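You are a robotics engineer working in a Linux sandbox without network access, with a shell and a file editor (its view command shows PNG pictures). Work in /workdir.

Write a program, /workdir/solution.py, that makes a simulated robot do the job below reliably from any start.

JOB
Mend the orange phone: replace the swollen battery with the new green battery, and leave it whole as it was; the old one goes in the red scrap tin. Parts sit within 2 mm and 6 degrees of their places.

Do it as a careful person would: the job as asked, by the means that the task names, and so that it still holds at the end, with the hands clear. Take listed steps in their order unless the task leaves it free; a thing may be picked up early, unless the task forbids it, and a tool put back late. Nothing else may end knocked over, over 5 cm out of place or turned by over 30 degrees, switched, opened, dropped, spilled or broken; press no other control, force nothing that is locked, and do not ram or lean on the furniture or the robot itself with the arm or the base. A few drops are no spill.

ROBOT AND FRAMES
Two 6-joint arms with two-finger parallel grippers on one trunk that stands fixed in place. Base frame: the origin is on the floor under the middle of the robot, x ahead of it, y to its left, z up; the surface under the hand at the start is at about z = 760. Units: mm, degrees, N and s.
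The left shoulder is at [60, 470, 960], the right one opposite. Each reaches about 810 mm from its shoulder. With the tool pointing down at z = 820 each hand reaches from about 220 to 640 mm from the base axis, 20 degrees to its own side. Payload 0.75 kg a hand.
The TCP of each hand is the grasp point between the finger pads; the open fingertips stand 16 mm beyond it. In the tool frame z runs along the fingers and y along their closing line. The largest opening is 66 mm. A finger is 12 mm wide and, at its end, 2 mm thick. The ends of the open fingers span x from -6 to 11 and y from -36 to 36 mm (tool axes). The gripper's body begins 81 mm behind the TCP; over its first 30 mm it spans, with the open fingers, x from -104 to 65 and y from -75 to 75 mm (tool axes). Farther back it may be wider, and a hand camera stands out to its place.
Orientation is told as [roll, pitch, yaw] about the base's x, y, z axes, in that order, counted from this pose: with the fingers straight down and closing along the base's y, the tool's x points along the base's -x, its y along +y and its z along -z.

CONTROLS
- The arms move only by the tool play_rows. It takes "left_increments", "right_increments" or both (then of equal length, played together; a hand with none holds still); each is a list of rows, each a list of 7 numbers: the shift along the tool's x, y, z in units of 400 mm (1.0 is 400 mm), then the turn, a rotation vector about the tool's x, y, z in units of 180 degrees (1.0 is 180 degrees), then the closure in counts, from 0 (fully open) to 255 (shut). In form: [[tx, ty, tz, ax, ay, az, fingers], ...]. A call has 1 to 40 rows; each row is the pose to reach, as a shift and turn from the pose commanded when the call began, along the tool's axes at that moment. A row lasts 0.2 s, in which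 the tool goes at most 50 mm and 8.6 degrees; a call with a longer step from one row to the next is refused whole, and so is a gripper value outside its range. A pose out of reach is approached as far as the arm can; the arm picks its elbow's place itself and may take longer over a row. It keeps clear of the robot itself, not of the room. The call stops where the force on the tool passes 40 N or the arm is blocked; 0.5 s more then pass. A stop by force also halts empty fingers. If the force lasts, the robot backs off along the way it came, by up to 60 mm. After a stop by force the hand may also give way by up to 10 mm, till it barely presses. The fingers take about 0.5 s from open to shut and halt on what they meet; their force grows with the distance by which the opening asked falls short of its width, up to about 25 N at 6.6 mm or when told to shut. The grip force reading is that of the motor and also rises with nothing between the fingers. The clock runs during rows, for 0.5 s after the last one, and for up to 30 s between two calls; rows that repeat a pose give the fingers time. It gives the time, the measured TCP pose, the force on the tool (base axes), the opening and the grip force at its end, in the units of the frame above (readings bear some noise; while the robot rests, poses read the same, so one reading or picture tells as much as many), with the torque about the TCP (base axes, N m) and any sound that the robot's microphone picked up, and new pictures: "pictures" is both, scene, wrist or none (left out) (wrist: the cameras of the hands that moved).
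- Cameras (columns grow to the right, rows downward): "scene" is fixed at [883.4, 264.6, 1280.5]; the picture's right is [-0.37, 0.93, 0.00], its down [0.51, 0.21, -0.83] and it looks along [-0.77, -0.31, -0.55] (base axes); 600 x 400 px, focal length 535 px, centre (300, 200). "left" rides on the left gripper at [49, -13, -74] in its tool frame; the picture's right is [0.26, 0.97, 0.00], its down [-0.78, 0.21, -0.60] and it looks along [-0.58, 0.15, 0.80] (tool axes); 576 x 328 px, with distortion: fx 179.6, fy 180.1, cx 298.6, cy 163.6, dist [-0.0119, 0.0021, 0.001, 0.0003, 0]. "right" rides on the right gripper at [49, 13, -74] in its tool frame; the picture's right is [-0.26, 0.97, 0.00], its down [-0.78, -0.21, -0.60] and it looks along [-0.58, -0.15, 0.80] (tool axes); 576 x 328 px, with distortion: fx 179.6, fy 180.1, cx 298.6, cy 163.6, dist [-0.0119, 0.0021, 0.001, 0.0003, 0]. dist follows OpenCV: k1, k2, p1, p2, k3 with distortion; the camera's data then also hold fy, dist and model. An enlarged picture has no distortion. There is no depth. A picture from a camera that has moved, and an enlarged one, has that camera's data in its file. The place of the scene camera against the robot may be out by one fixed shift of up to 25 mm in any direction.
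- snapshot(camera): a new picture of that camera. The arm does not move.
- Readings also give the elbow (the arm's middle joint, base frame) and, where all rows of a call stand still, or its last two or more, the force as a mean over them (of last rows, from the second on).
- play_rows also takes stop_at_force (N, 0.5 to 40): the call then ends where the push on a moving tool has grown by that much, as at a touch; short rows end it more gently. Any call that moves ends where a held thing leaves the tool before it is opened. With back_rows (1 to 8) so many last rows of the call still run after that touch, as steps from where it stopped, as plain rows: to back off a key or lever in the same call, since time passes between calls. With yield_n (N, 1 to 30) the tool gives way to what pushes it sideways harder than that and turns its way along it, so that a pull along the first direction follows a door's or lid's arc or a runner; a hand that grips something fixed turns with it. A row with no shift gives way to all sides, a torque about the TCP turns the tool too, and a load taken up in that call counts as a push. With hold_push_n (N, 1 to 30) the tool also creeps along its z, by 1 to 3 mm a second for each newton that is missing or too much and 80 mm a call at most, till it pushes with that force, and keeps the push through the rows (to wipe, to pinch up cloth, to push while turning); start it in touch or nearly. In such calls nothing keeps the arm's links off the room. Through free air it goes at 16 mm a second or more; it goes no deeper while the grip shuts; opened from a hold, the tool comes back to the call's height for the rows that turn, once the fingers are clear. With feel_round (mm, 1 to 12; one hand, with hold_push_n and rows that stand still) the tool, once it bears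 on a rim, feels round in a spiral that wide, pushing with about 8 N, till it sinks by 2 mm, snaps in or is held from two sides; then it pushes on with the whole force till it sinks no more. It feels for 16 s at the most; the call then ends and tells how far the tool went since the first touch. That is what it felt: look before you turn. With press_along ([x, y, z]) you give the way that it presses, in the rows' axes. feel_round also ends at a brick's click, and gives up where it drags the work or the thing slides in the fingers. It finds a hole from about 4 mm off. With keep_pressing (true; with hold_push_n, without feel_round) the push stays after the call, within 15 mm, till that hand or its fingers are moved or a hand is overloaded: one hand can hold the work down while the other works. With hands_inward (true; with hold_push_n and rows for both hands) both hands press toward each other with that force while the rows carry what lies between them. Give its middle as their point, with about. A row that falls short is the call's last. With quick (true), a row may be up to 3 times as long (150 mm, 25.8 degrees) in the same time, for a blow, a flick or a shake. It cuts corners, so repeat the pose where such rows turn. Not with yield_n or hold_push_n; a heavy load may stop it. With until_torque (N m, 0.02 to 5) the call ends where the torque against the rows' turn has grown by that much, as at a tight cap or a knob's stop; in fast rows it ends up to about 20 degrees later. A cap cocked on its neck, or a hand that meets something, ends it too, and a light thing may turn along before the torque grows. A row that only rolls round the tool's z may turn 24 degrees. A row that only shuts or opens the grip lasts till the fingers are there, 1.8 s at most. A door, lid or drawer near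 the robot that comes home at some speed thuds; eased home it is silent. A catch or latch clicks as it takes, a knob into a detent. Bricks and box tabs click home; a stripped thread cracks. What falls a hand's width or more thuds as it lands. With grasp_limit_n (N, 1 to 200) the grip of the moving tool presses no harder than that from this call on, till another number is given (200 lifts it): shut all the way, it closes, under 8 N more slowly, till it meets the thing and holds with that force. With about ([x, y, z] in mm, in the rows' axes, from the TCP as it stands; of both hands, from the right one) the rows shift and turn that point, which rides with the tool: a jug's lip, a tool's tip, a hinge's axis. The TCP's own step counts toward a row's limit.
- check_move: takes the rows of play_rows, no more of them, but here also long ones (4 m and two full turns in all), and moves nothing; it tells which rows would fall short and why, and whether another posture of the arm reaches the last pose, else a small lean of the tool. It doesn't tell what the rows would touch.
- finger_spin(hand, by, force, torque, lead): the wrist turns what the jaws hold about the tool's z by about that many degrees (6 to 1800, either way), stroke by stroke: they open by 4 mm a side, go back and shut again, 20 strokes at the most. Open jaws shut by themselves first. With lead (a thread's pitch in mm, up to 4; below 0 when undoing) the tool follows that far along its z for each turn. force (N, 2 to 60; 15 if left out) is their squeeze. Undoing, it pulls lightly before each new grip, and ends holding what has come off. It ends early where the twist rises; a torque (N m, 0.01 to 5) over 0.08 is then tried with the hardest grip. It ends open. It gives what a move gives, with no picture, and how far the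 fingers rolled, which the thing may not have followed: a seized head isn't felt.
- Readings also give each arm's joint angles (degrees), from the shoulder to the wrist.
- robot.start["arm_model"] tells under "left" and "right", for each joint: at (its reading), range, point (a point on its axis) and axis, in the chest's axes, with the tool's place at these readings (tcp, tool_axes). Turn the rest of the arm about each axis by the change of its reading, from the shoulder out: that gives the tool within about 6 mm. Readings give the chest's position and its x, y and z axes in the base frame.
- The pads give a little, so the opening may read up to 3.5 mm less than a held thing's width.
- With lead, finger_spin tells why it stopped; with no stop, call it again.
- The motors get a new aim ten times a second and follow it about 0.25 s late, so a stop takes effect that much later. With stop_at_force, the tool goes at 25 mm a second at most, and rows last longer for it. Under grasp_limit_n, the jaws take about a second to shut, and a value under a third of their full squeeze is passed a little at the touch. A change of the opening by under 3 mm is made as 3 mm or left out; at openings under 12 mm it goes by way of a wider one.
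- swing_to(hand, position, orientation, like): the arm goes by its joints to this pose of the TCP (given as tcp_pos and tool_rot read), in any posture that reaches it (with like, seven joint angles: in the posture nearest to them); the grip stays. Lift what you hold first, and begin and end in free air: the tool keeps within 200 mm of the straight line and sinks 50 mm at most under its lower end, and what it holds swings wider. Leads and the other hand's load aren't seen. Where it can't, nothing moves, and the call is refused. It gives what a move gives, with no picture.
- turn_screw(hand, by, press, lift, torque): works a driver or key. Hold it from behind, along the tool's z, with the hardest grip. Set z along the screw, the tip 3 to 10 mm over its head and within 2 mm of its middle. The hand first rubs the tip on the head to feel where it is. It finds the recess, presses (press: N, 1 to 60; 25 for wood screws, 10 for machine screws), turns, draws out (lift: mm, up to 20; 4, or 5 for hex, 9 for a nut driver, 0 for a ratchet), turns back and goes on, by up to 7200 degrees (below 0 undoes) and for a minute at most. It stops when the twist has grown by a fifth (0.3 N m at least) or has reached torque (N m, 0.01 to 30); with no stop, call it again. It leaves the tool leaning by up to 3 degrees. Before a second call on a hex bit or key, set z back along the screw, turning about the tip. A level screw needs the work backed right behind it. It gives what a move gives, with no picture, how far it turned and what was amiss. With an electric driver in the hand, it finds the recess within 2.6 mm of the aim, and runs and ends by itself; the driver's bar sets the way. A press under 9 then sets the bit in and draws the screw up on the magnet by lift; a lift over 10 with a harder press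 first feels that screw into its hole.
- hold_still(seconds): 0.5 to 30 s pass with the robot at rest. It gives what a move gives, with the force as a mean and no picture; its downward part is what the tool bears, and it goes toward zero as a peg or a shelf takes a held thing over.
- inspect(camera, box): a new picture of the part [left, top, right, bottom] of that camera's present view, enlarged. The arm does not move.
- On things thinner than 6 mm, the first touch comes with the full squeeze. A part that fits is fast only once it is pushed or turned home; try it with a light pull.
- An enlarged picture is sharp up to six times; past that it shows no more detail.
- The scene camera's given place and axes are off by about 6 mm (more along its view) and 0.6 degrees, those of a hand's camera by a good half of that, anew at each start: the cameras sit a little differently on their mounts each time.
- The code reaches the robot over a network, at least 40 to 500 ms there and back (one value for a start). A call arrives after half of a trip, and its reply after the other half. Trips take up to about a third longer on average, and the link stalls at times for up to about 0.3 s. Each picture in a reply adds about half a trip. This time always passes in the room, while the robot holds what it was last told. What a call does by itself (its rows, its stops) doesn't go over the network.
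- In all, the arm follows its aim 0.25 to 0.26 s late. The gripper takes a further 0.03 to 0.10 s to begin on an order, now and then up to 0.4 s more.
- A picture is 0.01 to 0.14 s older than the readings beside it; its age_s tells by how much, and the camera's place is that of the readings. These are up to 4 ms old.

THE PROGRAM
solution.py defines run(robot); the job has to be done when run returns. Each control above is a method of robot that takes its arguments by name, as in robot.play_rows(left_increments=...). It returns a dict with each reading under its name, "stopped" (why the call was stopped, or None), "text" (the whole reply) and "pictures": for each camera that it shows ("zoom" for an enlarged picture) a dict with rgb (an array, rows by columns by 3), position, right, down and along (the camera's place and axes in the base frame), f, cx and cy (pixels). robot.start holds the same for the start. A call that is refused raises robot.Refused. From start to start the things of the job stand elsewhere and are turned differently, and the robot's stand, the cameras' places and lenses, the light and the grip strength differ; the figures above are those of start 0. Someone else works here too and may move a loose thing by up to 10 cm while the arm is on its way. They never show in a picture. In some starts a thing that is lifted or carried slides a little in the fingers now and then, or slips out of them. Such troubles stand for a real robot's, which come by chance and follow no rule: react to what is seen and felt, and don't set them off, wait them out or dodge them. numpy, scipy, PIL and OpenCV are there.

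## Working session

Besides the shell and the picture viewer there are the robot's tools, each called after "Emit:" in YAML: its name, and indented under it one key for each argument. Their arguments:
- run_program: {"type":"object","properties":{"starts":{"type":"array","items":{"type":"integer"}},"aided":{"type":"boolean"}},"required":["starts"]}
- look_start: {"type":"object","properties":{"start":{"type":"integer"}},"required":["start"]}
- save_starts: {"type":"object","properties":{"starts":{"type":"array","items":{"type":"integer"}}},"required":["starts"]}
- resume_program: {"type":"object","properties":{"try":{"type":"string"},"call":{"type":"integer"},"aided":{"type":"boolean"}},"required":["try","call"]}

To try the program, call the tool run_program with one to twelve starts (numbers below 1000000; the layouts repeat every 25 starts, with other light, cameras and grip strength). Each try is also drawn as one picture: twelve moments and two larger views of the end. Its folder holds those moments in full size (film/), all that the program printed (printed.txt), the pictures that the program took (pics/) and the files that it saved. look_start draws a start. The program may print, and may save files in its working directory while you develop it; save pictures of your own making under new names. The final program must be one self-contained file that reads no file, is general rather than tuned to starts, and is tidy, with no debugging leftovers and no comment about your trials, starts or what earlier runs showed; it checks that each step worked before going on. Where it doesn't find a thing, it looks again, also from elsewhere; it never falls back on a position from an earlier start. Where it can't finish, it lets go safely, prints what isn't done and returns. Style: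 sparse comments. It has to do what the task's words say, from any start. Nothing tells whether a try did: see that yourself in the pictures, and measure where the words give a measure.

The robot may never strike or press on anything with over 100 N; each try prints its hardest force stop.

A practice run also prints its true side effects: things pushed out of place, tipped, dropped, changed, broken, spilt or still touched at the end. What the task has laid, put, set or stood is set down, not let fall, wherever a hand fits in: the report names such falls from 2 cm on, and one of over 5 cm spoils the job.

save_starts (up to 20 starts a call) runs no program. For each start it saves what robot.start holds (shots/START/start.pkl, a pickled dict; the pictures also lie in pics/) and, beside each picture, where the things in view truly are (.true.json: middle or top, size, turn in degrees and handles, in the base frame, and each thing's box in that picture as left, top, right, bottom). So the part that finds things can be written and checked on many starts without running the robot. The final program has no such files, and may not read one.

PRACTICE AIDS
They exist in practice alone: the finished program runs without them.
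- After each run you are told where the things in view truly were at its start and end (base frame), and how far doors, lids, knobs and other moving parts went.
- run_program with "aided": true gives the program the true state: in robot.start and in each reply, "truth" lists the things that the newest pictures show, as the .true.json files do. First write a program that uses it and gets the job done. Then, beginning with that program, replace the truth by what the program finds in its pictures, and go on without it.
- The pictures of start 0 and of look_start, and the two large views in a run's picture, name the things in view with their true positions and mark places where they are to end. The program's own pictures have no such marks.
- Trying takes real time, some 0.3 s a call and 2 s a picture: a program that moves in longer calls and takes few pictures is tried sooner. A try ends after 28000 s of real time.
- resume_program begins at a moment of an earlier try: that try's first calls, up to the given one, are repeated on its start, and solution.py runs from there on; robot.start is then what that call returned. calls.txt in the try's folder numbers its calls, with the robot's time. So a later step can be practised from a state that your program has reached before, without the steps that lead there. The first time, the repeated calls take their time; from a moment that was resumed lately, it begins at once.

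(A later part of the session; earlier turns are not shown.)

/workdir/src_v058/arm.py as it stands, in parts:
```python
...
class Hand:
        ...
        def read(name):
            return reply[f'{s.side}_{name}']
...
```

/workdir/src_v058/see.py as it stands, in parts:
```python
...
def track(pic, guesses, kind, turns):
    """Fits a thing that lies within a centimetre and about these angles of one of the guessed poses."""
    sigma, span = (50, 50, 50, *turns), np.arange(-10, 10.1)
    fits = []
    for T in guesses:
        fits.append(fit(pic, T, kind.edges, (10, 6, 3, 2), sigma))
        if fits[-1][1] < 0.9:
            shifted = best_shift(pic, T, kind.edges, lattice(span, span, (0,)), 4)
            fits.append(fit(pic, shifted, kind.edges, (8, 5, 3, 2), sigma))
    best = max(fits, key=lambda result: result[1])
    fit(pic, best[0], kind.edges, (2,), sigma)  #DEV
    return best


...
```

```bash
cd /workdir && sleep 2; sed -n 400,800p solution.py
```

```text
        s.at, s.range = np.array(m['at'])[use], np.array(m['range'])[use]
        s.point = np.array(m['point'])[use] + start['chest position']
        s.axis = np.array(m['axis'])[use]
        s.axis /= np.linalg.norm(s.axis, axis=1)[:, None]
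        s.tip = frame(upright(m['tool_axes']), np.add(m['tcp'], start['chest position'])) @ TIP
        middle = s.point[4] + s.axis[4] * ((s.point[5] - s.point[4]) @ s.axis[4])
        s.wrist = apply(inv(s.tip), middle)
        s.links = np.linalg.norm([s.point[2] - s.point[1], middle - s.point[2]], axis=1)
        s.zeros = s.posture(s.tip)
        s.signs = np.sign((s.posture(s.fk(s.at + 2)) - s.zeros + 180) % 360 - 180)

    def forward(s, q):
        T, axes, points = np.eye(4), [], []
        turns = Rotation.from_rotvec(s.axis * (q - s.at)[:, None], degrees=True).as_matrix()
        for a, p, R in zip(s.axis, s.point, turns):
            axes.append(T[:3, :3] @ a)
            points.append(apply(T, p))
            T = T @ frame(R, p - R @ p)
        T, axes = T @ s.tip, np.array(axes)
        return T, np.vstack([np.cross(axes, T[:3, 3] - points).T * np.pi / 180, axes.T]), points

    def fk(s, q):
        return s.forward(q)[0]

    def posture(s, T):
        """The joint angles in closed form, but for their zeros and signs; None out of reach."""
        x, y, h = T[:3, :3] @ s.wrist + T[:3, 3] - s.point[1]
        upper, fore = s.links
        chord = math.hypot(x, y, h)
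        if not 150 < chord < upper + fore - 1:
            return None
        azimuth, slope = math.atan2(y, x), math.acos(h / chord)
        shoulder = slope - math.acos((upper ** 2 + chord ** 2 - fore ** 2) / (2 * upper * chord))
        elbow = slope + math.acos((fore ** 2 + chord ** 2 - upper ** 2) / (2 * fore * chord))
        c, n, C, N = math.cos(azimuth), math.sin(azimuth), math.cos(elbow), math.sin(elbow)
        R = np.array([[c * C, n * C, -N], [-n, c, 0], [c * N, n * N, C]]) @ T[:3, :3]
        return np.degrees([azimuth, shoulder, elbow - shoulder, math.atan2(R[1, 2], R[0, 2]),
                           math.acos(min(R[2, 2], 1)), math.atan2(R[2, 1], -R[2, 0])])

    def guess(s, T):
        angles = s.posture(T)
        return None if angles is None else (s.at + s.signs * (angles - s.zeros) + 180) % 360 - 180

    def strain(s, poses, twists):
        """Near zero for easy poses, above one near a limit of the arm, low over the stand or with much turning."""
        cost = 0
        for T in poses:
            q, P = s.guess(T), apply(T, BULGES)
            headroom = P[P[:, 0] < STAND_FRONT, 2].min(initial=np.inf) - STAND_TOP
            if not s.within(q, SPARE) or abs(q[3]) > 85 or q[4] < 14 or headroom < 15:
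                return np.inf
            cost += max(1 - (s.range[1, 1] - q[1] - SPARE[1]) / 18, 0) ** 2 + 0.5 * (q[5] / 150) ** 8 + (q[3] / 70) ** 4
            cost += 3 * (headroom < 48)
            twists.append(q[5] - q[0])
        return cost + (np.ptp(twists) / 170) ** 4

    def ik(s, T, q=None):
        q = s.guess(T) if q is None else q
        if q is None:
            return None
        for _ in range(40):
            A, J, _ = s.forward(q)
            e = error(T, A)
            if np.abs(e).max() < 0.003:
                return q
            step = np.linalg.solve(J.T @ J + 1e-4 * np.eye(6), J.T @ e)
            q = q + step * min(1, 20 / np.abs(step).max())
        return None

    def nearest(s, T):
        """The joint angles for a pose, or for one close by if it lies just out of reach; else None."""
        chord = apply(T, s.wrist) - s.point[1]
        length = np.linalg.norm(chord)
        q = s.ik(frame(p=-chord / length * np.clip(length + 5 - s.links.sum(), 0, 20)) @ T)
        return np.clip(q, s.range[:, 0] + 2, s.range[:, 1] - 2) if s.within(q, -1) else None

    def within(s, q, margin):
        return q is not None and np.all((q > s.range[:, 0] + margin) & (q < s.range[:, 1] - margin))


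class Rig:
    """Both hands; `catches` counts the latches heard to take, less those heard to let go."""

    def __init__(s, robot):
        s.robot, s.catches = robot, 0
        s.hands = [Hand(s, side) for side in ('left', 'right')]

    def call(s, control, **arguments):
        reply = getattr(s.robot, control)(**arguments)
        heard = ' '.join(line for line in reply['text'].split('\n') if line.startswith('heard'))
        s.catches += heard.count('snap') - heard.count('pop')
        return reply

    def play(s, paths, hold=0):
        """Plays a list of commanded poses for each hand given."""
        count = max(map(len, paths.values())) + hold
        for first in range(0, count, 40):
            part = {h: (p + p[-1:] * count)[first:min(first + 40, count)] for h, p in paths.items()}
            reply = s.call('play_rows', **{h.side + '_increments': h.rows(p) for h, p in part.items()})
            lost = bool(reply['stopped']) or 'out of reach' in reply['text']
            for h in s.hands:
                reset = bool(reply['stopped']) or (lost and h in part)
                h.update(reply, None if reset else part[h][-1] if h in part else h.command)
            if lost:
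                raise Trouble(reply['stopped'] or 'a pose was out of reach')

    def load(s, forces):
        """Adds a force to what each given hand exerts, by bending its joints' aims."""
        bends = {h: force @ h.chain.forward(h.q)[1][:3] * 0.18 / np.pi / STIFFNESS for h, force in forces.items()}
        s.play({h: h.ramp(h.aim + bend, 4) for h, bend in bends.items()}, hold=3)

    def relax(s, *hands):
        if hands:
            s.play({h: h.ramp(h.q - SAG, 6) for h in hands}, hold=1)


class Hand:
    """T is the fingertips' pose: the motors' reading, put right in lean and height by what the camera saw."""

    def __init__(s, rig, side):
        s.rig, s.side = rig, side
        start = rig.robot.start
        s.chain = Chain(start, side)
        s.asked, s.span, s.skew, s.lift = WIDE, 0, np.eye(3), 0
        s.update(start, None)
        s.view = Picture(start['pictures'][side])
        s.mount = inv(s.T) @ s.view.place

    @property
    def T(s):
        return frame(s.skew @ s.reading[:3, :3], s.reading[:3, 3] + (0, 0, s.lift))

    def raw(s, T):
        return frame(s.skew.T @ T[:3, :3], T[:3, 3] - (0, 0, s.lift))

    def true_up(s, T):
        """Takes the measure from a thing seen flat on the bench, and gives its pose anew."""
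        seen = inv(s.T) @ T
        s.skew = level(T)[:3, :3] @ T[:3, :3].T @ s.skew
        s.lift += BENCH - (s.T @ seen)[2, 3]
        return s.T @ seen

    def strain(s, *poses):
        return s.chain.strain([s.raw(T) for T in poses], [])

    def effort(s, T):
        """The strain of a pose that is reached from the present one."""
        return s.chain.strain([s.raw(T)], [s.q[5] - s.q[0]])

    def update(s, reply, command):
        def read(name):
            return reply[f'{s.side}_{name}']
        s.reading = pose(*read('tcp_pos'), *read('tool_rot')) @ DOWN @ TIP
        s.force = np.array(reply.get(s.side + '_mean force', read('ft_force')), float)
        s.opening = read('opening')
        angles = np.array(read('joint angles'))[s.chain.used]
        q = s.chain.ik(s.reading, angles)
        q = angles if q is None else q
        aim = None if command is None else s.chain.ik(command, q)
        if aim is None:
            aim, s.slack = q, np.clip(SAG, -BAND, BAND)
        else:
            s.slack = np.clip(s.slack + aim - s.aim - (q - s.q), -BAND, BAND)
        s.q, s.aim, s.command = q, aim, s.reading if command is None else command

    def rows(s, path):
        start = TIP @ inv(s.command)
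        fingers = int(round(255 * (1 - s.asked / WIDE)))
        steps = [undelta(start @ T @ inv(TIP)) for T in path]
        return [[*map(float, x[:3] / 400), *map(float, x[3:] / 180), fingers] for x in steps]

    def ramp(s, aim, speed=8):
        """Commands that lead gently from the present joint aims to these."""
        x = undelta(inv(s.command) @ s.chain.fk(aim))
        n = int(max(np.linalg.norm(x[:3]) / speed, np.linalg.norm(x[3:]) / 4)) + 1
        return [s.chain.fk(s.aim + (aim - s.aim) * k / n) for k in range(1, n + 1)]

    def travel(s, *goals, speed=25, load=np.zeros((1, 3))):
        """Goes along straight lines, higher where a load would swing down, and leads each joint by its friction's lag."""
        q, T, slack, path = s.q, s.reading, s.slack, []
        surplus = s.aim - (q + slack - SAG)
        for end in (s.chain.nearest(s.raw(goal)) for goal in goals):
            if end is None:
                raise Trouble(f'the {s.side} hand cannot reach there')
            goal = s.chain.fk(end)
            n = int(max(np.linalg.norm(goal[:3, 3] - T[:3, 3]) / speed, np.abs(end - q).max() / 5, 2)) + 1
            last = q
            for t in np.arange(1, n + 1) / n:
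                guess = q + (end - q) * t
                via = frame(s.chain.fk(guess)[:3, :3], T[:3, 3] + (goal - T)[:3, 3] * t)
                dip = np.dot([apply(A, load)[:, 2].min() for A in (T, goal, via)], (1 - t, t, -1))
                here = s.chain.ik(raised(via, max(dip, 0)), guess)
                here = here if s.chain.within(here, 1.5) else guess
                slack = np.clip(slack + 3 * (here - last), -BAND, BAND)
                surplus, last = surplus * 0.5, here
                path.append(s.chain.fk(here + slack - SAG + surplus))
            q, T = end, goal
        s.rig.play({s: smoothed(s.command, path)}, hold=1)

    def nudge(s, goal, gain=0.75):
        """One correction toward a goal. Tells whether the tips bear on something that keeps them from sinking."""
        height, end = s.T[2, 3], s.chain.ik(s.raw(goal), s.q)
        if not s.chain.within(end, 1):
            raise Trouble(f'the {s.side} hand cannot reach there')
        e = end - s.q
        step = np.where(np.abs(e) > NEGLIGIBLE, e * gain + (np.sign(e) * BAND - s.slack) * 0.7, 0)
        s.rig.play({s: s.ramp(s.aim + step, 15)})
        return s.force[2] > (TOUCH if s.T[2, 3] > max(height - 0.4, goal[2, 3]) else 2 * TOUCH)

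    def settle(s, goal, tolerance):
        """Corrects until the tips are within these bounds along, across and above the goal."""
        axes = level(goal @ DOWN)[:3, :3]
        for _ in range(12):
            e = error(s.T, goal)
            if np.all(np.abs(e[:3] @ axes) < tolerance) and np.abs(e[3:]).max() < 1.2 or s.nudge(goal):
                break

    def lower(s, goal, step=1.5):
        """Sinks toward the goal in short steps until it bears on something."""
        for _ in range(30):
            above = s.T[2, 3] - goal[2, 3]
            if above < 0.3 or s.nudge(raised(goal, max(above - step / 0.75, 0))):
                break

    def jaws(s, opening):
        s.asked = opening
        s.rig.play({s: [s.command]}, hold=5 if opening == 0 else 3)

    def holds(s):
        return abs(s.opening + 0.5 - s.span) < 3

    def picture(s, around=None, margin=10):
        """The camera's whole view, or the part round these points enlarged."""
        s.view.place = s.T @ s.mount
        if around is None:
            data = s.rig.call('snapshot', camera=s.side)['pictures'][s.side]
        else:
            full = np.array(s.view.rgb.shape[1::-1])
            uv = np.clip(s.view.pixels(around), 0, full)
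            lo, hi = uv.min(0) - margin, uv.max(0) + margin
            size = full * np.clip(((hi - lo) / full).max(), 1 / 6, 1)
            lo = np.clip((lo + hi - size) / 2, 0, full - size)
            data = s.rig.call('inspect', camera=s.side, box=[int(x) for x in (*lo, *(lo + size))])['pictures']['zoom']
        return s.masked(Picture(data), s.T)

    def masked(s, pic, T):
        pic.place, pic.hidden[:] = T @ s.mount, 0
        for side in (-1, 1):
            pic.hide(apply(T, finger_corners(s.opening, side)))
        return pic

    def would_see(s, T, P, body):
        """Which points would show with the tips at this pose and a body in the way."""
        s.masked(s.view, T).hide(body)
        return s.view.shows(s.view.pixels(P))

    def calibrate(s):
        """Finds where the camera really sits from its view of the open fingers."""
        shape = finger_edges(s.opening)
        pic = s.picture(apply(s.T, shape(None)[0]), 22)
        pic.hidden[:] = 0
        span = np.arange(-12, 12.1, 1.5)
        T = best_shift(pic, s.T, shape, lattice(span, span, span), 5)
        T, share = fit(pic, T, shape, (8, 4, 3, 2), (50, 50, 50, 2, 2, 2))
        if share > 0.7:
            s.mount = inv(T) @ pic.place
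        return share > 0.7


def smoothed(start, path):
    """The path with poses put in where a step would be too long for one row."""
    out = []
    for T in path:
        x = undelta(inv(start) @ T)
        n = int(max(np.linalg.norm(x[:3]) / 40, np.linalg.norm(x[3:]) / 8)) + 1
        out += [start @ delta(x * k / n) for k in range(1, n + 1)]
        start = T
    return out


class Thing:
    """A thing where it was last seen; `place` is its pose in the hand or the phone that has it, if any.

    `misses` counts the looks that failed, `upsets` the drops and failed grips after which it may lie askew.
    Its `grips` also serve to seat it, its `spares` only to move it.
    """

    def __init__(s, name, kind, z=BENCH, grips=(), spares=(), seat=None, pull=None):
        s.name, s.kind, s.seat, s.pull = name, kind, seat, pull
        s.grips, s.spares = list(grips), list(spares)
        s.within, s.place, s.misses, s.upsets = None, pose(420, 60, z), 1, 0

    @property
    def T(s):
        return s.place if s.within is None else s.within.T @ s.place

    @T.setter
    def T(s, T):
        s.place = T if s.within is None else inv(s.within.T) @ T

    def pass_to(s, within):
        T, s.within = s.T, within
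        s.T = T

    def clamped(s):
        """The pose with its sides flat between the jaws that hold it."""
        G = inv(s.place) @ DOWN
        turn = pose(yaw=90 * round(heading(G) / 90))
        G = inv(turn) @ G
        return s.within.T @ inv(turn @ tips(G[0, 3], 0, G[2, 3], -math.degrees(math.asin(G[2, 0]))))

    def box(s):
        return apply(s.T, s.kind.corners)

    def footprint(s, T):
        return apply(pose(*T[:2, 3], BENCH, yaw=heading(T)), s.kind.sole)

    def gap(s, P):
        """The distance of points from the thing's box, below zero inside it."""
        local = apply(inv(level(s.T)), P)
        out = np.maximum(s.kind.low - local, local - s.kind.high)
        out[..., 2] = local[..., 2] - s.kind.top
        return np.linalg.norm(np.maximum(out, 0), axis=-1) + np.minimum(out.max(-1), 0)

    def tried(s, grip):
        """Makes a grip dearer, and after an upset all grips at the same place."""
        def spot(G):
            return G[0, 3], s.kind.span(G)

        for known in (s.grips, s.spares):
            known[:] = [(cost + 0.4 * (G is grip) + 0.7 * (s.upsets and spot(G) == spot(grip)), G) for cost, G in known]

    def covers(s, T):
        return s.gap(np.r_[T[:2, 3], BENCH]) < 0


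def cast(eye, P, z):
    """Where points appear at this height, seen from the eye."""
    return eye + (P - eye) * (z - eye[2]) / (P[..., 2:] - eye[2])


def square(n):
    return np.ones((n, n), np.uint8)


class Bench:
    """A map of how far each place on the bench is from its edge and from clutter."""
    XS, YS = np.arange(150, 700, CELL), np.arange(-450, 520, CELL)

    def __init__(s, pic, things):
        P = lattice(s.XS, s.YS, (BENCH,)).reshape(len(s.XS), -1, 3)
        rgb = cv2.medianBlur(sample(pic.rgb, pic.pixels(P), outside=0), 5)
        total = rgb.sum(-1) + 30
        covered = np.zeros(total.shape, np.uint8)
        for thing in things:
            cells = s.cells(cast(pic.place[:3, 3], thing.box(), BENCH))
            cv2.fillConvexPoly(covered, cv2.convexHull(cells.astype(np.int32)), 1)
        beside = (cv2.dilate(covered, square(31)) > 0) & (total > 60)
        covered = cv2.dilate(covered, square(17)) > 0
        beside &= ~covered
        hue, light = (rgb[..., 0] - rgb[..., 1]) / total, total / np.median(total[beside])
        even = cv2.morphologyEx(light, cv2.MORPH_GRADIENT, square(5)) < 0.2
        bare = even & (light > 0.68) & (np.abs(hue - np.median(hue[beside])) < 0.05)
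        labels = cv2.connectedComponents(cv2.morphologyEx((bare | covered).astype(np.uint8), cv2.MORPH_OPEN, square(9)))[1]
        bare = labels == np.bincount(labels[covered]).argmax()
        holes = cv2.connectedComponents((~bare).astype(np.uint8))[1]
        bare |= ~np.isin(holes, holes[cv2.erode((~bare).astype(np.uint8), square(8)) > 0])
        hull = np.zeros(total.shape, np.uint8)
        cv2.fillConvexPoly(hull, cv2.convexHull(np.argwhere(bare & ~covered)[:, ::-1].astype(np.int32)), 1)
        s.room = cv2.distanceTransform(np.pad(hull * bare, 1), cv2.DIST_L2, 5)[1:-1, 1:-1] * CELL
        s.ends = s.YS[np.flatnonzero(hull.any(0))[[0, -1]]]
        s.shift = np.zeros(3)

    def cells(s, P):
        return (P[..., 1::-1] - (s.YS[0], s.XS[0])) / CELL

    def margin(s, P):
        return sample(s.room, s.cells(P - s.shift), outside=0)


HOLD = tips(30, 0, 3.5, 32)
BAY = pose(-10, 0, 6.5)
CARRY = BENCH + 36
PLAY = 11


def grips(places, height, pitches, yaws=(0, 180), cost=0):
    """Poses of the fingertips on a thing, each with a cost that grows along the lists."""
    return [(cost + 0.5 * i + 0.1 * j + 0.3 * k, tips(u, 0, height + 5 * abs(math.sin(math.radians(p))), p, yaw))
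            for i, u in enumerate(places) for j, p in enumerate(pitches) for k, yaw in enumerate(yaws)]


def crowding(gap, least, ample):
    return np.where(gap < least, np.inf, 3 * rise(gap, ample, least) ** 2)


def cheapest(options, what):
    best = min(options, key=lambda option: option[0], default=(np.inf,))
    if best[0] == np.inf:
        raise Trouble('found no ' + what)
    return best
```

```bash
cd /workdir && sleep 2; sed -n 800,1130p solution.py
```

```text
    return best


class Site:
    """The things on the bench, and the choice of places, hands and grips for them."""

    def __init__(s, hands):
        s.hands, s.bench = hands, None
        pitches = (10, 0, 20, -10, 30, -20)
        battery = dict(grips=grips((0,), 1.6, pitches), seat=BAY, pull=tips(-2, 0, 1.8, 18, 180),
                       spares=grips((-14, 12), 1.6, pitches, cost=1.2) + grips((0,), 1.6, pitches, (90, -90), 1.5))
        s.phone = Thing('phone', SHUT, grips=grips((0, 14), 2.5, (0, 10, -10, 20, 30, -20)))
        s.door = Thing('door', DOOR, grips=grips((-8,), 0.7, (10, 20, 0, 30), (180,)),
                       spares=grips((-8, -32, 14), 0.7, pitches, (180, 0), 0.6), seat=pose(z=9), pull=tips(-8, 0, 1.2, 21, 180))
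        s.old = Thing('swollen battery', OLD, **battery)
        s.new = Thing('new battery', NEW, BENCH + REST.top, **battery)
        s.tin, s.rest = Thing('tin', TIN), Thing('battery rest', REST)
        s.things = [s.phone, s.new, s.tin, s.door, s.old, s.rest]
        for part in (s.door, s.old):
            s.assign(part, s.phone, part.seat)

    def assign(s, thing, within, place):
        thing.within, thing.place, thing.misses, thing.upsets = within, place, 0, 0
        s.phone.kind = SHUT if s.door.within is s.phone else OPEN

    def lying(s, but=None):
        return [thing for thing in s.things if thing.within is None and thing is not but]

    def held(s, hand):
        return next((thing for thing in s.things if thing.within is hand), None)

    def clear(s, thing):
        return all(other.gap(thing.footprint(thing.T)).min() > 8 for other in s.lying(but=thing))

    def scrapped(s):
        overhang = s.tin.gap(s.old.box() * (1, 1, 0)).max()
        return overhang < 3 and (s.old.T - s.tin.T)[2, 3] < (9 if overhang < -2 else 6)

    def places(s, thing, headings, centre=(400, 20), span=(140, 300)):
        """Level poses on the bench that are free for a thing, each with a cost for being cramped."""
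        middles = lattice(*(c + np.arange(-r, r + 1, 10) for c, r in zip(centre, span)), (BENCH,))
        found = []
        for yaw in headings:
            R = pose(yaw=yaw)[:3, :3]
            P = middles[:, None] + thing.kind.sole @ R.T
            cost = crowding(s.bench.margin(P).min(1), 12, 50)
            for other in s.lying(but=thing):
                cost += crowding(other.gap(P).min(1), 10, 45)
            found += [(c, frame(R, p)) for c, p in zip(cost, middles) if c < np.inf]
        return found

    def clearances(s, thing, T, grip):
        """The other things, each with its distance from the open fingers."""
        fingers = [finger_corners(thing.kind.span(grip) + PLAY, side, (0, 8, 16, 24, 32)) for side in (-1, 1)]
        P = apply(T @ grip, np.vstack(fingers))
        return [(other, other.gap(P).min()) for other in s.lying(but=thing) if not other.covers(T)]

    def hindrance(s, thing, T, grip):
        return sum(3 * rise(gap, 12, 0) ** 2 for _, gap in s.clearances(thing, T, grip))

    def overtopped(s, thing, grip):
        """By how much the things near the open fingers stand higher than the one to be gripped."""
        tops = [other.box()[:, 2].max() for other, gap in s.clearances(thing, thing.T, grip) if gap < 12]
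        return np.clip(max(tops, default=0) - thing.box()[:, 2].max(), 0, 20)

    def hemming(s, thing, grip, near):
        """The other things this near the open fingers, if the thing lies flat on the bench beside them."""
        if thing.within or any(other.covers(thing.T) for other in s.lying(but=thing)):
            return []
        return [other for other, gap in s.clearances(thing, thing.T, grip)
                if gap < near and lean_of(thing.T) < (20 if other is s.tin else 9)]

    def way_out(s, thing, grip):
        """The shift along the closing line that gives a thing the most room."""
        def room(shift):
            sole = thing.footprint(thing.T @ frame(p=shift * grip[:3, 1]))
            return min(s.bench.margin(sole).min() + 8, *(other.gap(sole).min() for other in s.lying(but=thing))) - abs(shift) / 5

        return max((0, -12, 12, -20, 20), key=room)

    def route(s, thing, start, goals, seating=False):
        """The best way to bring a thing to one of the goals: its cost, the hand, the grip and the goal."""
        best = np.inf, None, None, None
        ways = [(cost + hand.strain(start @ grip, goal @ grip), hand, grip, goal)
                for hand in s.hands for cost, grip in thing.grips + thing.spares * (not seating) for goal in goals]
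        for cost, hand, grip, goal in sorted(ways, key=lambda way: way[0]):
            if cost >= best[0]:
                break
            cost += s.hindrance(thing, start, grip) + s.hindrance(thing, goal, grip)
            best = min(best, (cost, hand, grip, goal), key=lambda way: way[0])
        return best

    def stopover(s, thing, goals, seating):
        """A place to change hands or grips on the way to the goals."""
        places = sorted(s.places(thing, range(0, 360, 30), span=(140, 120)), key=lambda place: place[0] + place[1][0, 3] / 100)
        ways = ((cost + s.route(thing, thing.T, [T])[0] + s.route(thing, T, goals, seating)[0], T) for cost, T in places[:700:7])
        return cheapest(ways, f'way to carry the {thing.name}')[1]

    def roles(s, T):
        """The cost of opening the phone at this pose, the hand that holds it down and the hand that pulls."""
        return min(((holder.strain(T @ HOLD) + max(worker.strain(T @ part.seat @ part.pull) for part in (s.door, s.old)), holder, worker)
                    for holder, worker in (s.hands, s.hands[::-1])), key=lambda roles: roles[0])

    def in_tin(s):
        return [level(s.tin.T) @ pose(z=4, yaw=yaw) for yaw in range(0, 360, 30)]

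    def workplace(s):
        """A pose of the phone that both hands reach well, near to the tin and the new battery."""
        def onward(T):
            worker, pull = s.roles(T)[2], s.old.pull
            to_tin = min(worker.strain(T @ BAY @ pull, goal @ pull) for goal in s.in_tin())
            return min(to_tin, 3) + min(s.route(s.new, s.new.T, [T @ BAY], True)[0], 4) + min(s.route(s.phone, s.phone.T, [T])[0], 5)

        headings = [side + turn for side in (-90, 90) for turn in range(-40, 41, 10)]
        places = [(cost + s.roles(T)[0] + s.hindrance(s.phone, T, HOLD), T) for cost, T in s.places(s.phone, headings, (360, 0), (100, 100))
                  if s.roles(T)[0] < np.inf]
        places = sorted(places, key=lambda place: place[0])[:600:3]
        return cheapest(((cost + onward(T), T) for cost, T in places), 'place on the bench that both hands reach')[1]

    def aside(s, thing):
        """A free place near the hand for what it holds."""
        hand, T = thing.within, thing.T
        grip = inv(thing.place)
        places = s.places(thing, heading(T) + np.arange(-90, 91, 30))
        return cheapest(((cost + 2 * hand.effort(P @ grip) + np.linalg.norm((P - T)[:2, 3]) / 150 + (1 - P[:3, 0] @ T[:3, 0]) / 2, P)
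                         for cost, P in places), f'free place for the {thing.name}')[1]

    def lookout(s, part):
        """Where to hold a part near its seat so that the hand sees most of the phone; after a miss, a new place."""
        hand, grip, seat = part.within, inv(part.place), s.phone.T @ part.seat
        marks = np.vstack(list(OPEN.patches.values()))[::5]
        P = apply(raised(s.phone.T, OPEN.face), marks * (1, 1, 0))
        options = []
        for u, v in lattice(range(-45, 46, 15), range(-75, 76, 25)):
            T = pose(*seat[:2, 3], CARRY, yaw=heading(seat)) @ pose(u, v)
            unseen = np.average(~hand.would_see(T @ grip, P, apply(T, part.kind.corners)), weights=np.abs(marks[:, 2]))
            overhang = rise(s.bench.margin(apply(T, part.kind.sole)).min(), 25, 0)
            way = np.linalg.norm((T - part.T)[:2, 3])
            options.append((5 * (unseen + overhang) + hand.effort(T @ grip) + way / 300 + s.phone.misses * (way < 40), T))
        return cheapest(options, 'view of the phone')[1]

    def near(s, thing, home):
        """The free place nearest to where a thing lay."""
        places = s.places(thing, [heading(home)], home[:2, 3], (100, 100))
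        return cheapest(((cost + np.linalg.norm((T - home)[:2, 3]) / 4, T) for cost, T in places), f'free place for the {thing.name}')[1]

    def parking(s, hand, eye):
        """A pose to the hand's own side in which the arm hides the work least from the scene camera."""
        targets = np.vstack([lattice((300, 400, 500), (-100, 0, 100), (BENCH,))] + [thing.T[:3, 3] for thing in s.lying()])
        rays = (targets - eye) / np.linalg.norm(targets - eye, axis=1)[:, None]
        side = 1 if hand.side == 'left' else -1
        options = []
        for x, y, z in lattice((230, 300, 370, 440), (220, 280, 340), (960, 1060)):
            T = tips(x, side * y, z)
            if hand.strain(T) < np.inf:
                joints = np.vstack([hand.chain.forward(hand.chain.guess(T))[2], T[:3, 3]])
                links = np.linspace(joints[1:-1], joints[2:], 6).reshape(-1, 1, 3)
                hidden = rise(np.linalg.norm(np.cross(links - eye, rays), axis=-1).min(0), 130, 40).sum()
                outside = max(y + 70 - abs(s.bench.ends[int(side > 0)]), 0)
                options.append((hidden + outside / 10 + np.linalg.norm((x - 300, y - 280, z - 960)) / 200, T))
        return cheapest(options, 'place to park')[1]


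LOOK = 45
ATTEMPTS = 12
PULLS = [(4, 0, 0)] + [(1.5, 0, 0)] * 5 + [(1.5, 1.5, 0)] * 7 + [(1, 1.5, 1.5)] * 16


class Job:
    def __init__(s, robot):
        s.robot, s.rig = robot, Rig(robot)
        s.hands = s.rig.hands
        s.site = site = Site(s.hands)
        s.phone, s.door, s.old, s.new, s.tin = site.phone, site.door, site.old, site.new, site.tin
        s.scene = Picture(robot.start['pictures']['scene'])
        s.shift, s.home = np.zeros(3), None

    # Seeing

    def glance(s, things, fresh=False):
        """Checks with the scene camera where these things lie, and gives those that it sees."""
        s.scene = Picture(s.rig.call('snapshot', camera='scene')['pictures']['scene'])
        s.scene.place[:3, 3] += s.shift
        for held in filter(None, map(s.site.held, s.hands)):
            s.scene.hide(held.box())
        found = {thing: find(s.scene, thing.kind, thing.T, 330 if thing.misses else 130) for thing in things}
        for thing, T in found.items():
            if T is not None and (fresh or thing.misses or moved(T, thing.T)):
                thing.T = pose(*cast(s.scene.place[:3, 3], T[:3, 3], thing.T[2, 3]), yaw=heading(T))
        return [thing for thing in things if found[thing] is not None]

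    def survey(s, fresh=False):
        """Finds the loose things again; the hands look for what stays missing."""
        things = [thing for thing in s.site.lying(but=s.site.rest) if thing is not s.old or thing.misses]
        found = s.glance(things, fresh)
        for thing in things:
            if thing.misses > (thing in found):
                s.hunt(thing)
        if s.new.within is None and not s.new.upsets and s.new.T[2, 3] > BENCH + REST.top - 4:
            s.site.rest.T = raised(level(s.new.T), BENCH - s.new.T[2, 3])

    def hunt(s, thing):
        stands = sorted(lattice((280, 380), (-200, -70, 70, 200)), key=lambda p: np.linalg.norm(p + (60, 0) - thing.T[:2, 3]))
        for x, y in stands:
            hand = s.hands[int(y < 0)]
            s.fly(hand, tips(x, y, BENCH + 110))
            pic = s.view(hand)
            s.park(hand)
            for z in (thing.T[2, 3], BENCH):
                T = find(pic, thing.kind, pose(x + 60, y, z, yaw=heading(thing.T)), 180)
                if T is not None:
                    thing.T, thing.misses = T, 0
                    return
        raise Trouble(f'the {thing.name} is not to be seen')

    def view(s, hand, around=None, part=None):
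        """A picture in which the part under the hand is measured anew and then left out."""
        part = part or s.site.held(hand)
        pic = hand.picture(around if around is None or part is None else np.vstack([around, part.box()]))
        if part:
            if part.within is hand:
                T, share = track(pic, [part.clamped()], part.kind, (0.3, 3, 2))
            else:
                T, share = track(pic, [part.T], part.kind, (2, 2, 10))
            if share > 0.5:
                part.T = T
            pic.hide(part.box())
        return pic

    def look(s, hand, thing, reach=0, part=None):
        """Measures a thing from the hand; with a reach, after searching that far round where it should be."""
        T, tilt = thing.T, 1
        truing = reach and thing is s.phone and not s.site.held(hand)
        if reach:
            pic = s.view(hand, part=part)
            for dz, tilt in ((0, 2), (10, 15), (-12, 2)):
                T = find(pic, thing.kind, raised(thing.T, dz), reach, tilt)
                if T is not None:
                    break
        if T is not None:
            pic = s.view(hand, apply(T, thing.kind.corners), part)
            askew = thing.upsets and thing is not s.phone
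            turns = (15, 15, 20) if truing or askew else (tilt, tilt, 20)
            T, share = track(pic, [T], thing.kind, turns)
            if share < (0.95 if askew else 0.8):
                leans = lattice((-14, 0, 14), (-14, 0, 14)) if askew else [(0, 0)]
                T, share = track(pic, [T] + [level(T) @ pose(0, 0, 0, *lean) for lean in leans], thing.kind, turns)
            T = T if share > 0.62 else None
        if T is None:
            thing.misses += 1
            raise Trouble(f'the {thing.name} is not where it was')
        if truing and lean_of(hand.raw(T)) < 10 and abs(T[2, 3] - BENCH) < 18:
            T = hand.true_up(T)
        thing.T, thing.misses = T, 0

    def approach(s, hand, thing, go, reach=130):
        """Goes to where a thing should be and looks, until it is there."""
        for looks_left in (2, 1, 0):
            expected = thing.T
            go()
            try:
                s.look(hand, thing, reach)
            except Trouble:
                if not (looks_left and s.site.held(hand)):
                    raise
                s.glance([thing])
            else:
                if not moved(thing.T, expected, 30):
                    return
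        raise Trouble(f'the {thing.name} does not stay put')

    def visit(s, thing):
        _, hand, grip, _ = cheapest([s.site.route(thing, thing.T, [thing.T])], f'way to reach the {thing.name}')
        s.approach(hand, thing, lambda: s.fly(hand, raised(level(thing.T) @ grip, LOOK + 15)))
        return hand

    # Moving

    def fly(s, hand, goal):
        way = [raised(T, BENCH + 70 - T[2, 3]) for T in (hand.T, goal) if T[2, 3] < BENCH + 62]
        hand.travel(*way, goal)

    def park(s, hand):
        goal = s.site.parking(hand, s.scene.place[:3, 3])
        if np.linalg.norm((goal - hand.T)[:3, 3]) > 30:
            hand.asked = WIDE
            s.fly(hand, goal)

    def draw_clear(s, hand, thing, grip, near):
        """Slides a thing away from what hems it in, under one fingertip as the jaws close. Tells whether it did."""
        shift = s.site.hemming(thing, grip, near) and s.site.way_out(thing, grip)
        if not shift:
            return False
        opening = min(2 * abs(shift) + hand.span / 2 + 4, WIDE)
        beside = level(thing.T) @ frame(grip[:3, :3], (thing.kind.middle or 0, 0, 0)) @ pose(0, np.sign(shift) * opening / 2)
        hand.travel(thing.T @ raised(grip, 34))
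        hand.jaws(opening)
        hand.travel(raised(beside, 32))
        hand.settle(raised(beside, 26), (2, 2, 3))
        hand.lower(raised(beside, -12), 2.5)
        hand.jaws(opening - 2 * abs(shift))
        thing.T = level(thing.T) @ frame(p=shift * grip[:3, 1])
        hand.travel(raised(hand.T, 30))
        return True

    def take(s, hand, thing, grip, may_slide=True):
        sight = s.phone if thing is s.door and thing.within is s.phone else thing
        planned, hand.span = thing.T, thing.kind.span(grip)
        hand.asked = hand.span + PLAY
        s.approach(hand, sight, lambda: s.fly(hand, raised(thing.T @ grip, LOOK)), 35 if thing.within else 130)
        if moved(thing.T, planned, 35):
            raise Trouble(f'the {thing.name} lies elsewhere')
        if thing.upsets and may_slide and s.draw_clear(hand, thing, grip, 2):
            return s.take(hand, thing, grip, may_slide=False)
        if thing.upsets and s.tin in s.site.hemming(thing, grip, 2):
            raise Trouble(f'the {thing.name} lies too close to the tin')
        above = thing.kind.top + 6 - grip[2, 3]
        hand.travel(thing.T @ raised(grip, above + 4 + s.site.overtopped(thing, grip)))
        for height, tolerance in [(above, (2, 2, 3))] + [(0, (1, 1, 0.7))] * 4:
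            hand.settle(thing.T @ raised(grip, height), tolerance)
            s.look(hand, sight)
            off = np.abs(error(inv(thing.T) @ hand.T, grip))
            if np.all(off < (2, 2, 1.2, 3, 4, 3)):
                break
            if off[2] > height + tolerance[2] + 0.5 and hand.force[2] > TOUCH:
                s.rig.relax(hand)
                if may_slide and s.draw_clear(hand, thing, grip, 12):
                    return s.take(hand, thing, grip, may_slide=False)
                hand.jaws(max(hand.asked - 4.5, hand.span + 2))
        if np.any(off[:3] > (5, 4, 2.5)):
            raise Trouble(f'the fingers do not get to the {thing.name}')
```

```bash
cd /workdir && sleep 2; sed -n 1130,1500p solution.py
```

```text
            raise Trouble(f'the fingers do not get to the {thing.name}')
        hand.jaws(0)
        if not hand.holds():
            raise Trouble(f'the fingers missed the {thing.name}')
        s.look(hand, sight)

    def release(s, hand):
        if hand.asked == 0:
            s.rig.relax(hand)
            hand.jaws(min(hand.opening + PLAY, WIDE))
        thing = s.site.held(hand)
        if thing:
            thing.pass_to(None)
            thing.upsets = int(not s.site.clear(thing))
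        if hand.T[2, 3] < BENCH + 45:
            hand.travel(raised(hand.T, BENCH + 55 - hand.T[2, 3]))

    def carry(s, thing, goal):
        """Brings a held thing over a goal, just high enough to clear all that lies on the bench."""
        hand = thing.within
        for T, speed in ((thing.T, 8), (goal, 15)):
            hand.travel(raised(T, CARRY - T[2, 3]) @ inv(thing.place), speed=speed, load=apply(thing.place, thing.kind.corners))
            if not hand.holds():
                raise Trouble(f'the {thing.name} has slipped')

    def lay(s, thing, goal):
        hand = thing.within
        s.view(hand, thing.box())
        hand.travel(raised(goal, 9) @ inv(thing.place), speed=10)
        hand.lower(raised(goal, -12) @ inv(thing.place))
        s.release(hand)
        thing.T = goal
        s.look(hand, thing, 130)

    def put(s, thing, goal):
        s.carry(thing, goal)
        s.lay(thing, goal)

    def fetch(s, thing, goals, seating=False):
        """Takes a thing with a hand and a grip that get it to one of the goals, by way of a free place if need be."""
        awkward = seating and thing.within is None and thing.upsets > 1
        if awkward or s.site.route(thing, thing.T, goals, seating)[0] == np.inf:
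            stop = s.site.stopover(thing, goals, seating)
            hand = s.fetch(thing, [stop])
            s.put(thing, stop)
            s.park(hand)
        cost, hand, grip, _ = cheapest([s.site.route(thing, thing.T, goals, seating)], f'grip for the {thing.name}')
        thing.tried(grip)
        try:
            s.take(hand, thing, grip)
        finally:
            thing.upsets += 1
        s.site.assign(thing, hand, inv(hand.T) @ thing.T)
        return hand

    def pull_out(s, part):
        """One hand holds the phone down while the other pulls a latched part off it."""
        if s.site.roles(s.phone.T)[0] + s.site.hindrance(s.phone, s.phone.T, HOLD) > 2.5 or not s.site.clear(s.phone):
            s.shift_phone(s.site.workplace())
        _, holder, worker = cheapest([s.site.roles(s.phone.T)], 'way to reach the phone with both hands')
        s.take(holder, s.phone, HOLD)
        for _ in range(6):
            if holder.force[2] < 17:
                s.rig.load({holder: UP * (holder.force[2] - 21) * 0.6})
        s.rig.catches = 0
        s.take(worker, part, part.pull)
        start, place, gap = worker.T, inv(worker.T) @ part.T, (worker.T - holder.T)[2, 3]

        def parted():
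            return (worker.T - holder.T)[2, 3] > gap + 10 and holder.holds()

        try:
            s.rig.relax(worker)
            for up, down, apart in PULLS:
                apart = apart * s.phone.T[:3, 0]
                s.rig.load({worker: up * UP - apart, holder: apart - down * UP * (holder.force[2] < 25.5)})
                if s.rig.catches < 0:
                    worker.travel(raised(start, 22), speed=5)
                if parted() or np.linalg.norm(worker.force) > 31 or not (worker.holds() and holder.holds()):
                    break
        finally:
            if parted() and worker.holds() or s.rig.catches < 0 and not worker.holds():
                s.site.assign(part, worker, place)
        if part.within is s.phone:
            raise Trouble(f'the {part.name} did not come loose')
        s.release(holder)
        s.park(holder)

    def shift_phone(s, goal):
        hand = s.fetch(s.phone, [goal])
        if s.home is None:
            s.home = level(s.phone.T)
        s.put(s.phone, goal)
        s.park(hand)

    def misfit(s, part):
        """How far a part is from its seat, against what a snap needs."""
        off = undelta(inv(s.phone.T @ part.seat) @ part.T)
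        return (np.abs(off) / (1.3, 1.0, 3.0, 5, 4, 2.5)).max()

    def snapped(s):
        return s.rig.catches > 0

    def line_up(s, hand, part):
        """Sets a held part lightly on its seat, again and again until it lies true."""
        def aim(back, up):
            return s.phone.T @ pose(-back * (part is s.door), 0, up) @ part.seat @ inv(part.place)

        hand.travel(aim(4, 14), speed=10)
        hand.settle(aim(3, 9), (1.5, 1.5, 2))
        for attempt in range(5):
            s.look(hand, s.phone)
            hand.settle(aim(1.5, 4), (0.6, 0.6, 1))
            s.look(hand, s.phone)
            hand.lower(aim(0.6, -3), 1.2)
            s.look(hand, s.phone)
            if s.snapped() or s.misfit(part) < 1 + 0.2 * attempt:
                return
            hand.travel(aim(1.5, 5))
        raise Trouble(f'the {part.name} does not line up')

    def press(s, hand, limit):
        for _ in range(14):
            if s.snapped() or hand.force[2] > limit:
                break
            s.rig.load({hand: -3 * UP})

    def in_seat(s, hand, part):
        s.look(hand, s.phone, part=part)
        return s.misfit(part) < 2

    def press_from_above(s, hand, part):
        if not s.in_seat(hand, part):
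            raise Trouble(f'the {part.name} is not in its seat')
        top = frame(hand.T[:3, :3], apply(part.T, (part.kind.middle - 2, 0, part.kind.top)))
        hand.jaws(0)
        hand.travel(raised(top, 10), speed=10)
        hand.settle(raised(top, 7), (2, 2, 2))
        hand.lower(raised(top, -6))
        s.press(hand, 32)
        s.rig.relax(hand)
        hand.travel(raised(hand.T, 45))
        hand.jaws(WIDE)

    def tug(s, hand, part):
        """Lifts a part that lies on the phone; if the phone comes along, it is fast and is set down again."""
        home = level(s.phone.T)
        hand.travel(raised(hand.T, 12), speed=4)
        s.phone.T = raised(s.phone.T, 6)
        s.look(hand, s.phone, 40)
        if np.linalg.norm((part.T - s.phone.T @ part.seat)[:3, 3]) > 6:
            return False
        s.rig.catches = 1
        s.site.assign(part, s.phone, part.seat)
        s.phone.pass_to(hand)
        s.lay(s.phone, home)
        return True

    def seat(s, part):
        """Fits a part and presses it home. If no snap is heard, the next attempt tries it with a light pull."""
        if part.within is s.phone and s.snapped():
            return
        hand = s.fetch(part, [s.phone.T @ part.seat], seating=True)
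        if s.phone.covers(part.T) and s.tug(hand, part):
            return
        s.approach(hand, s.phone, lambda: s.carry(part, s.site.lookout(part)))
        s.carry(part, s.phone.T @ part.seat)
        s.rig.catches, seated = 0, False
        try:
            s.line_up(hand, part)
            s.press(hand, 26)
            s.release(hand)
            if not s.snapped():
                s.press_from_above(hand, part)
                seated = s.in_seat(hand, part)
        finally:
            if seated or s.snapped():
                s.site.assign(part, s.phone, part.seat)
        if not s.snapped():
            raise Trouble(f'the {part.name} was not heard to snap in')
        s.look(hand, s.phone)

    def empty_hands(s):
        s.rig.relax(*(hand for hand in s.hands if hand.asked == 0))
        for hand in sorted(s.hands, key=lambda h: s.site.held(h) is not None):
            thing = s.site.held(hand)
            if thing:
                hand.jaws(0)
                if hand.holds():
                    s.glance([other for other in s.site.lying() if other.misses and other.kind.edges])
                    s.put(thing, s.site.aside(thing))
                else:
                    thing.pass_to(None)
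                    thing.T, thing.upsets = pose(*thing.T[:2, 3], BENCH, yaw=heading(thing.T)), 1
            s.release(hand)
            s.park(hand)

    def recover(s):
        """Leaves both hands empty and parked, and what they held on the bench."""
        for _ in range(4):
            try:
                return s.empty_hands()
            except (Trouble, s.robot.Refused) as trouble:
                print('Trouble:', trouble)
        for hand in s.hands:
            with contextlib.suppress(Trouble, s.robot.Refused):
                if s.site.held(hand):
                    hand.lower(raised(hand.T, -60), 3)
                s.release(hand)

    # The steps

    def get_ready(s):
        """Finds the things, then lines up the hands' cameras with the fingers and the scene camera with the hands."""
        site = s.site
        for thing in (s.phone, s.new, s.tin):
            T = find(s.scene, thing.kind, thing.T, 330)
            if T is not None:
                thing.T, thing.misses = pose(*cast(s.scene.place[:3, 3], T[:3, 3], thing.T[2, 3]), yaw=heading(T)), 0
        site.rest.T = raised(s.new.T, -REST.top)
        site.bench = Bench(s.scene, site.lying())
        for hand in s.hands:
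            s.park(hand)
        for hand in s.hands:
            s.calibrate(hand)
            s.park(hand)
        s.survey()
        s.park(s.visit(s.phone))
        T = s.phone.T
        s.survey(fresh=True)
        shift = np.r_[(T - s.phone.T)[:2, 3], 0]
        if np.linalg.norm(shift) > 60:
            raise Trouble('the cameras disagree about the phone')
        s.shift += shift
        site.bench.shift = s.shift
        s.survey(fresh=True)

    def calibrate(s, hand):
        ground = Thing('ground', Kind(-20, 70, 65, 0))
        stands = [(cost + hand.strain(T @ tips(z=90)) + np.linalg.norm((T - hand.T)[:2, 3]) / 300, T)
                  for cost, T in s.site.places(ground, (-30, 0, 30))]
        for cost, T in sorted(stands, key=lambda stand: stand[0])[:100:20] + [(0, pose(330, 0, BENCH))]:
            if cost < np.inf:
                s.fly(hand, T @ tips(z=90))
                if hand.calibrate():
                    return
        raise Trouble(f'the {hand.side} camera does not make out its fingers')

    def open_phone(s):
        if s.door.within is s.phone:
            s.pull_out(s.door)
        elif s.site.clear(s.door):
            return
        else:
            s.fetch(s.door, [s.door.T])
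        s.put(s.door, s.site.aside(s.door))

    def scrap_old(s):
        def goal():
            grip = inv(s.old.place)
            return cheapest(((hand.effort(T @ grip), T) for T in s.site.in_tin()), 'way to the tin')[1]

        def landed(hand):
            if s.tin.covers(s.old.T):
                s.look(hand, s.tin, 40)
            if s.site.scrapped():
                s.old.pass_to(s.tin)
            return s.old.within is s.tin

        if s.old.within is s.phone:
            s.pull_out(s.old)
        elif s.old.within is None:
            hand = s.visit(s.old)
            if not landed(hand):
                s.park(hand)
                s.fetch(s.old, s.site.in_tin())
        if s.old.within in s.hands:
            hand = s.old.within
            s.approach(hand, s.tin, lambda: s.carry(s.old, goal()))
            s.put(s.old, goal())
            if not landed(hand):
                raise Trouble('the swollen battery does not lie flat in the tin')

    def put_back(s):
        s.seat(s.door)
        if s.home is not None and moved(s.phone.T, s.site.near(s.phone, s.home)):
            s.shift_phone(s.site.near(s.phone, s.home))
        if not s.snapped():
            raise Trouble('the door has come loose again')

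    def attempt(s, step):
        for _ in range(ATTEMPTS):
            try:
                if s.site.bench:
                    s.survey()
                step()
                for hand in s.hands:
                    s.park(hand)
                return True
            except (Trouble, s.robot.Refused) as trouble:
                print('Trouble:', trouble)
                s.recover()
        return False


def run(robot):
    job = Job(robot)
    steps = [('find the things', job.get_ready), ('take off the door', job.open_phone),
             ('put the swollen battery in the tin', job.scrap_old), ('fit the new battery', lambda: job.seat(job.new)),
             ('refit the door', lambda: job.seat(job.door)), ('put the phone back', job.put_back)]
    for k, (name, step) in enumerate(steps):
        if not job.attempt(step):
            print('Not done:', ', '.join(name for name, _ in steps[k:]))
            return
    print('Done.')
```

```bash
cd /workdir && grep -n -B2 -A3 'best = max(fits' src/see.py; python3 - <<'E'
import re
p='/workdir/src/see.py'
t=open(p).read()
i=t.index('    best = max(fits'); j=t.index('    return best\n',i)+len('    return best\n')
t=t[:i]+'    return max(fits, key=lambda result: result[1])\n'+t[j:]
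open(p,'w').write(t)
E
tail -c 200 src/see.py | cat -A | tail -4; head -3 src/arm.py | cat -A
```

```text
280-            shifted = best_shift(pic, T, kind.edges, lattice(span, span, (0,)), 4)
281-            fits.append(fit(pic, shifted, kind.edges, (8, 5, 3, 2), sigma))
282:    best = max(fits, key=lambda result: result[1])
283-    fit(pic, best[0], kind.edges, (2,), sigma)  #DEV
284-    return best
285-
ound, key=lambda f: -f[0])], 2).tolist()  #DEV$
    if found: fit(pic, max(found, key=lambda f: f[0])[1], kind.edges, (3,), sigma)  #DEV$
    return max(found, key=lambda f: f[0])[1] if found else None$
$
SAG = np.array([0, 0.5, 0.1, 0, 0, 0])$
BAND = np.array([0.15, 1.0, 0.4, 0.15, 0.15, 0.12])$
```

```bash
cd /workdir && sed -i '1i\\' src/arm.py && sh final.sh && cp solution.py final_b.py && grep -n '#' solution.py && grep -n 'open(\|print(\|truth\|imwrite' solution.py
```

```text
undefined []
unused ['_', '__init__', 'run']
attrs never read []
attrs unknown []
 1444  8308 64471 solution.py
977:    # Seeing
1076:    # Moving
1340:    # The steps
714:    def footprint(s, T):
832:        return all(other.gap(thing.footprint(thing.T)).min() > 8 for other in s.lying(but=thing))
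875:            sole = thing.footprint(thing.T @ frame(p=shift * grip[:3, 1]))
1333:                print('Trouble:', trouble)
1430:                print('Trouble:', trouble)
1442:            print('Not done:', ', '.join(name for name, _ in steps[k:]))
1444:    print('Done.')
```

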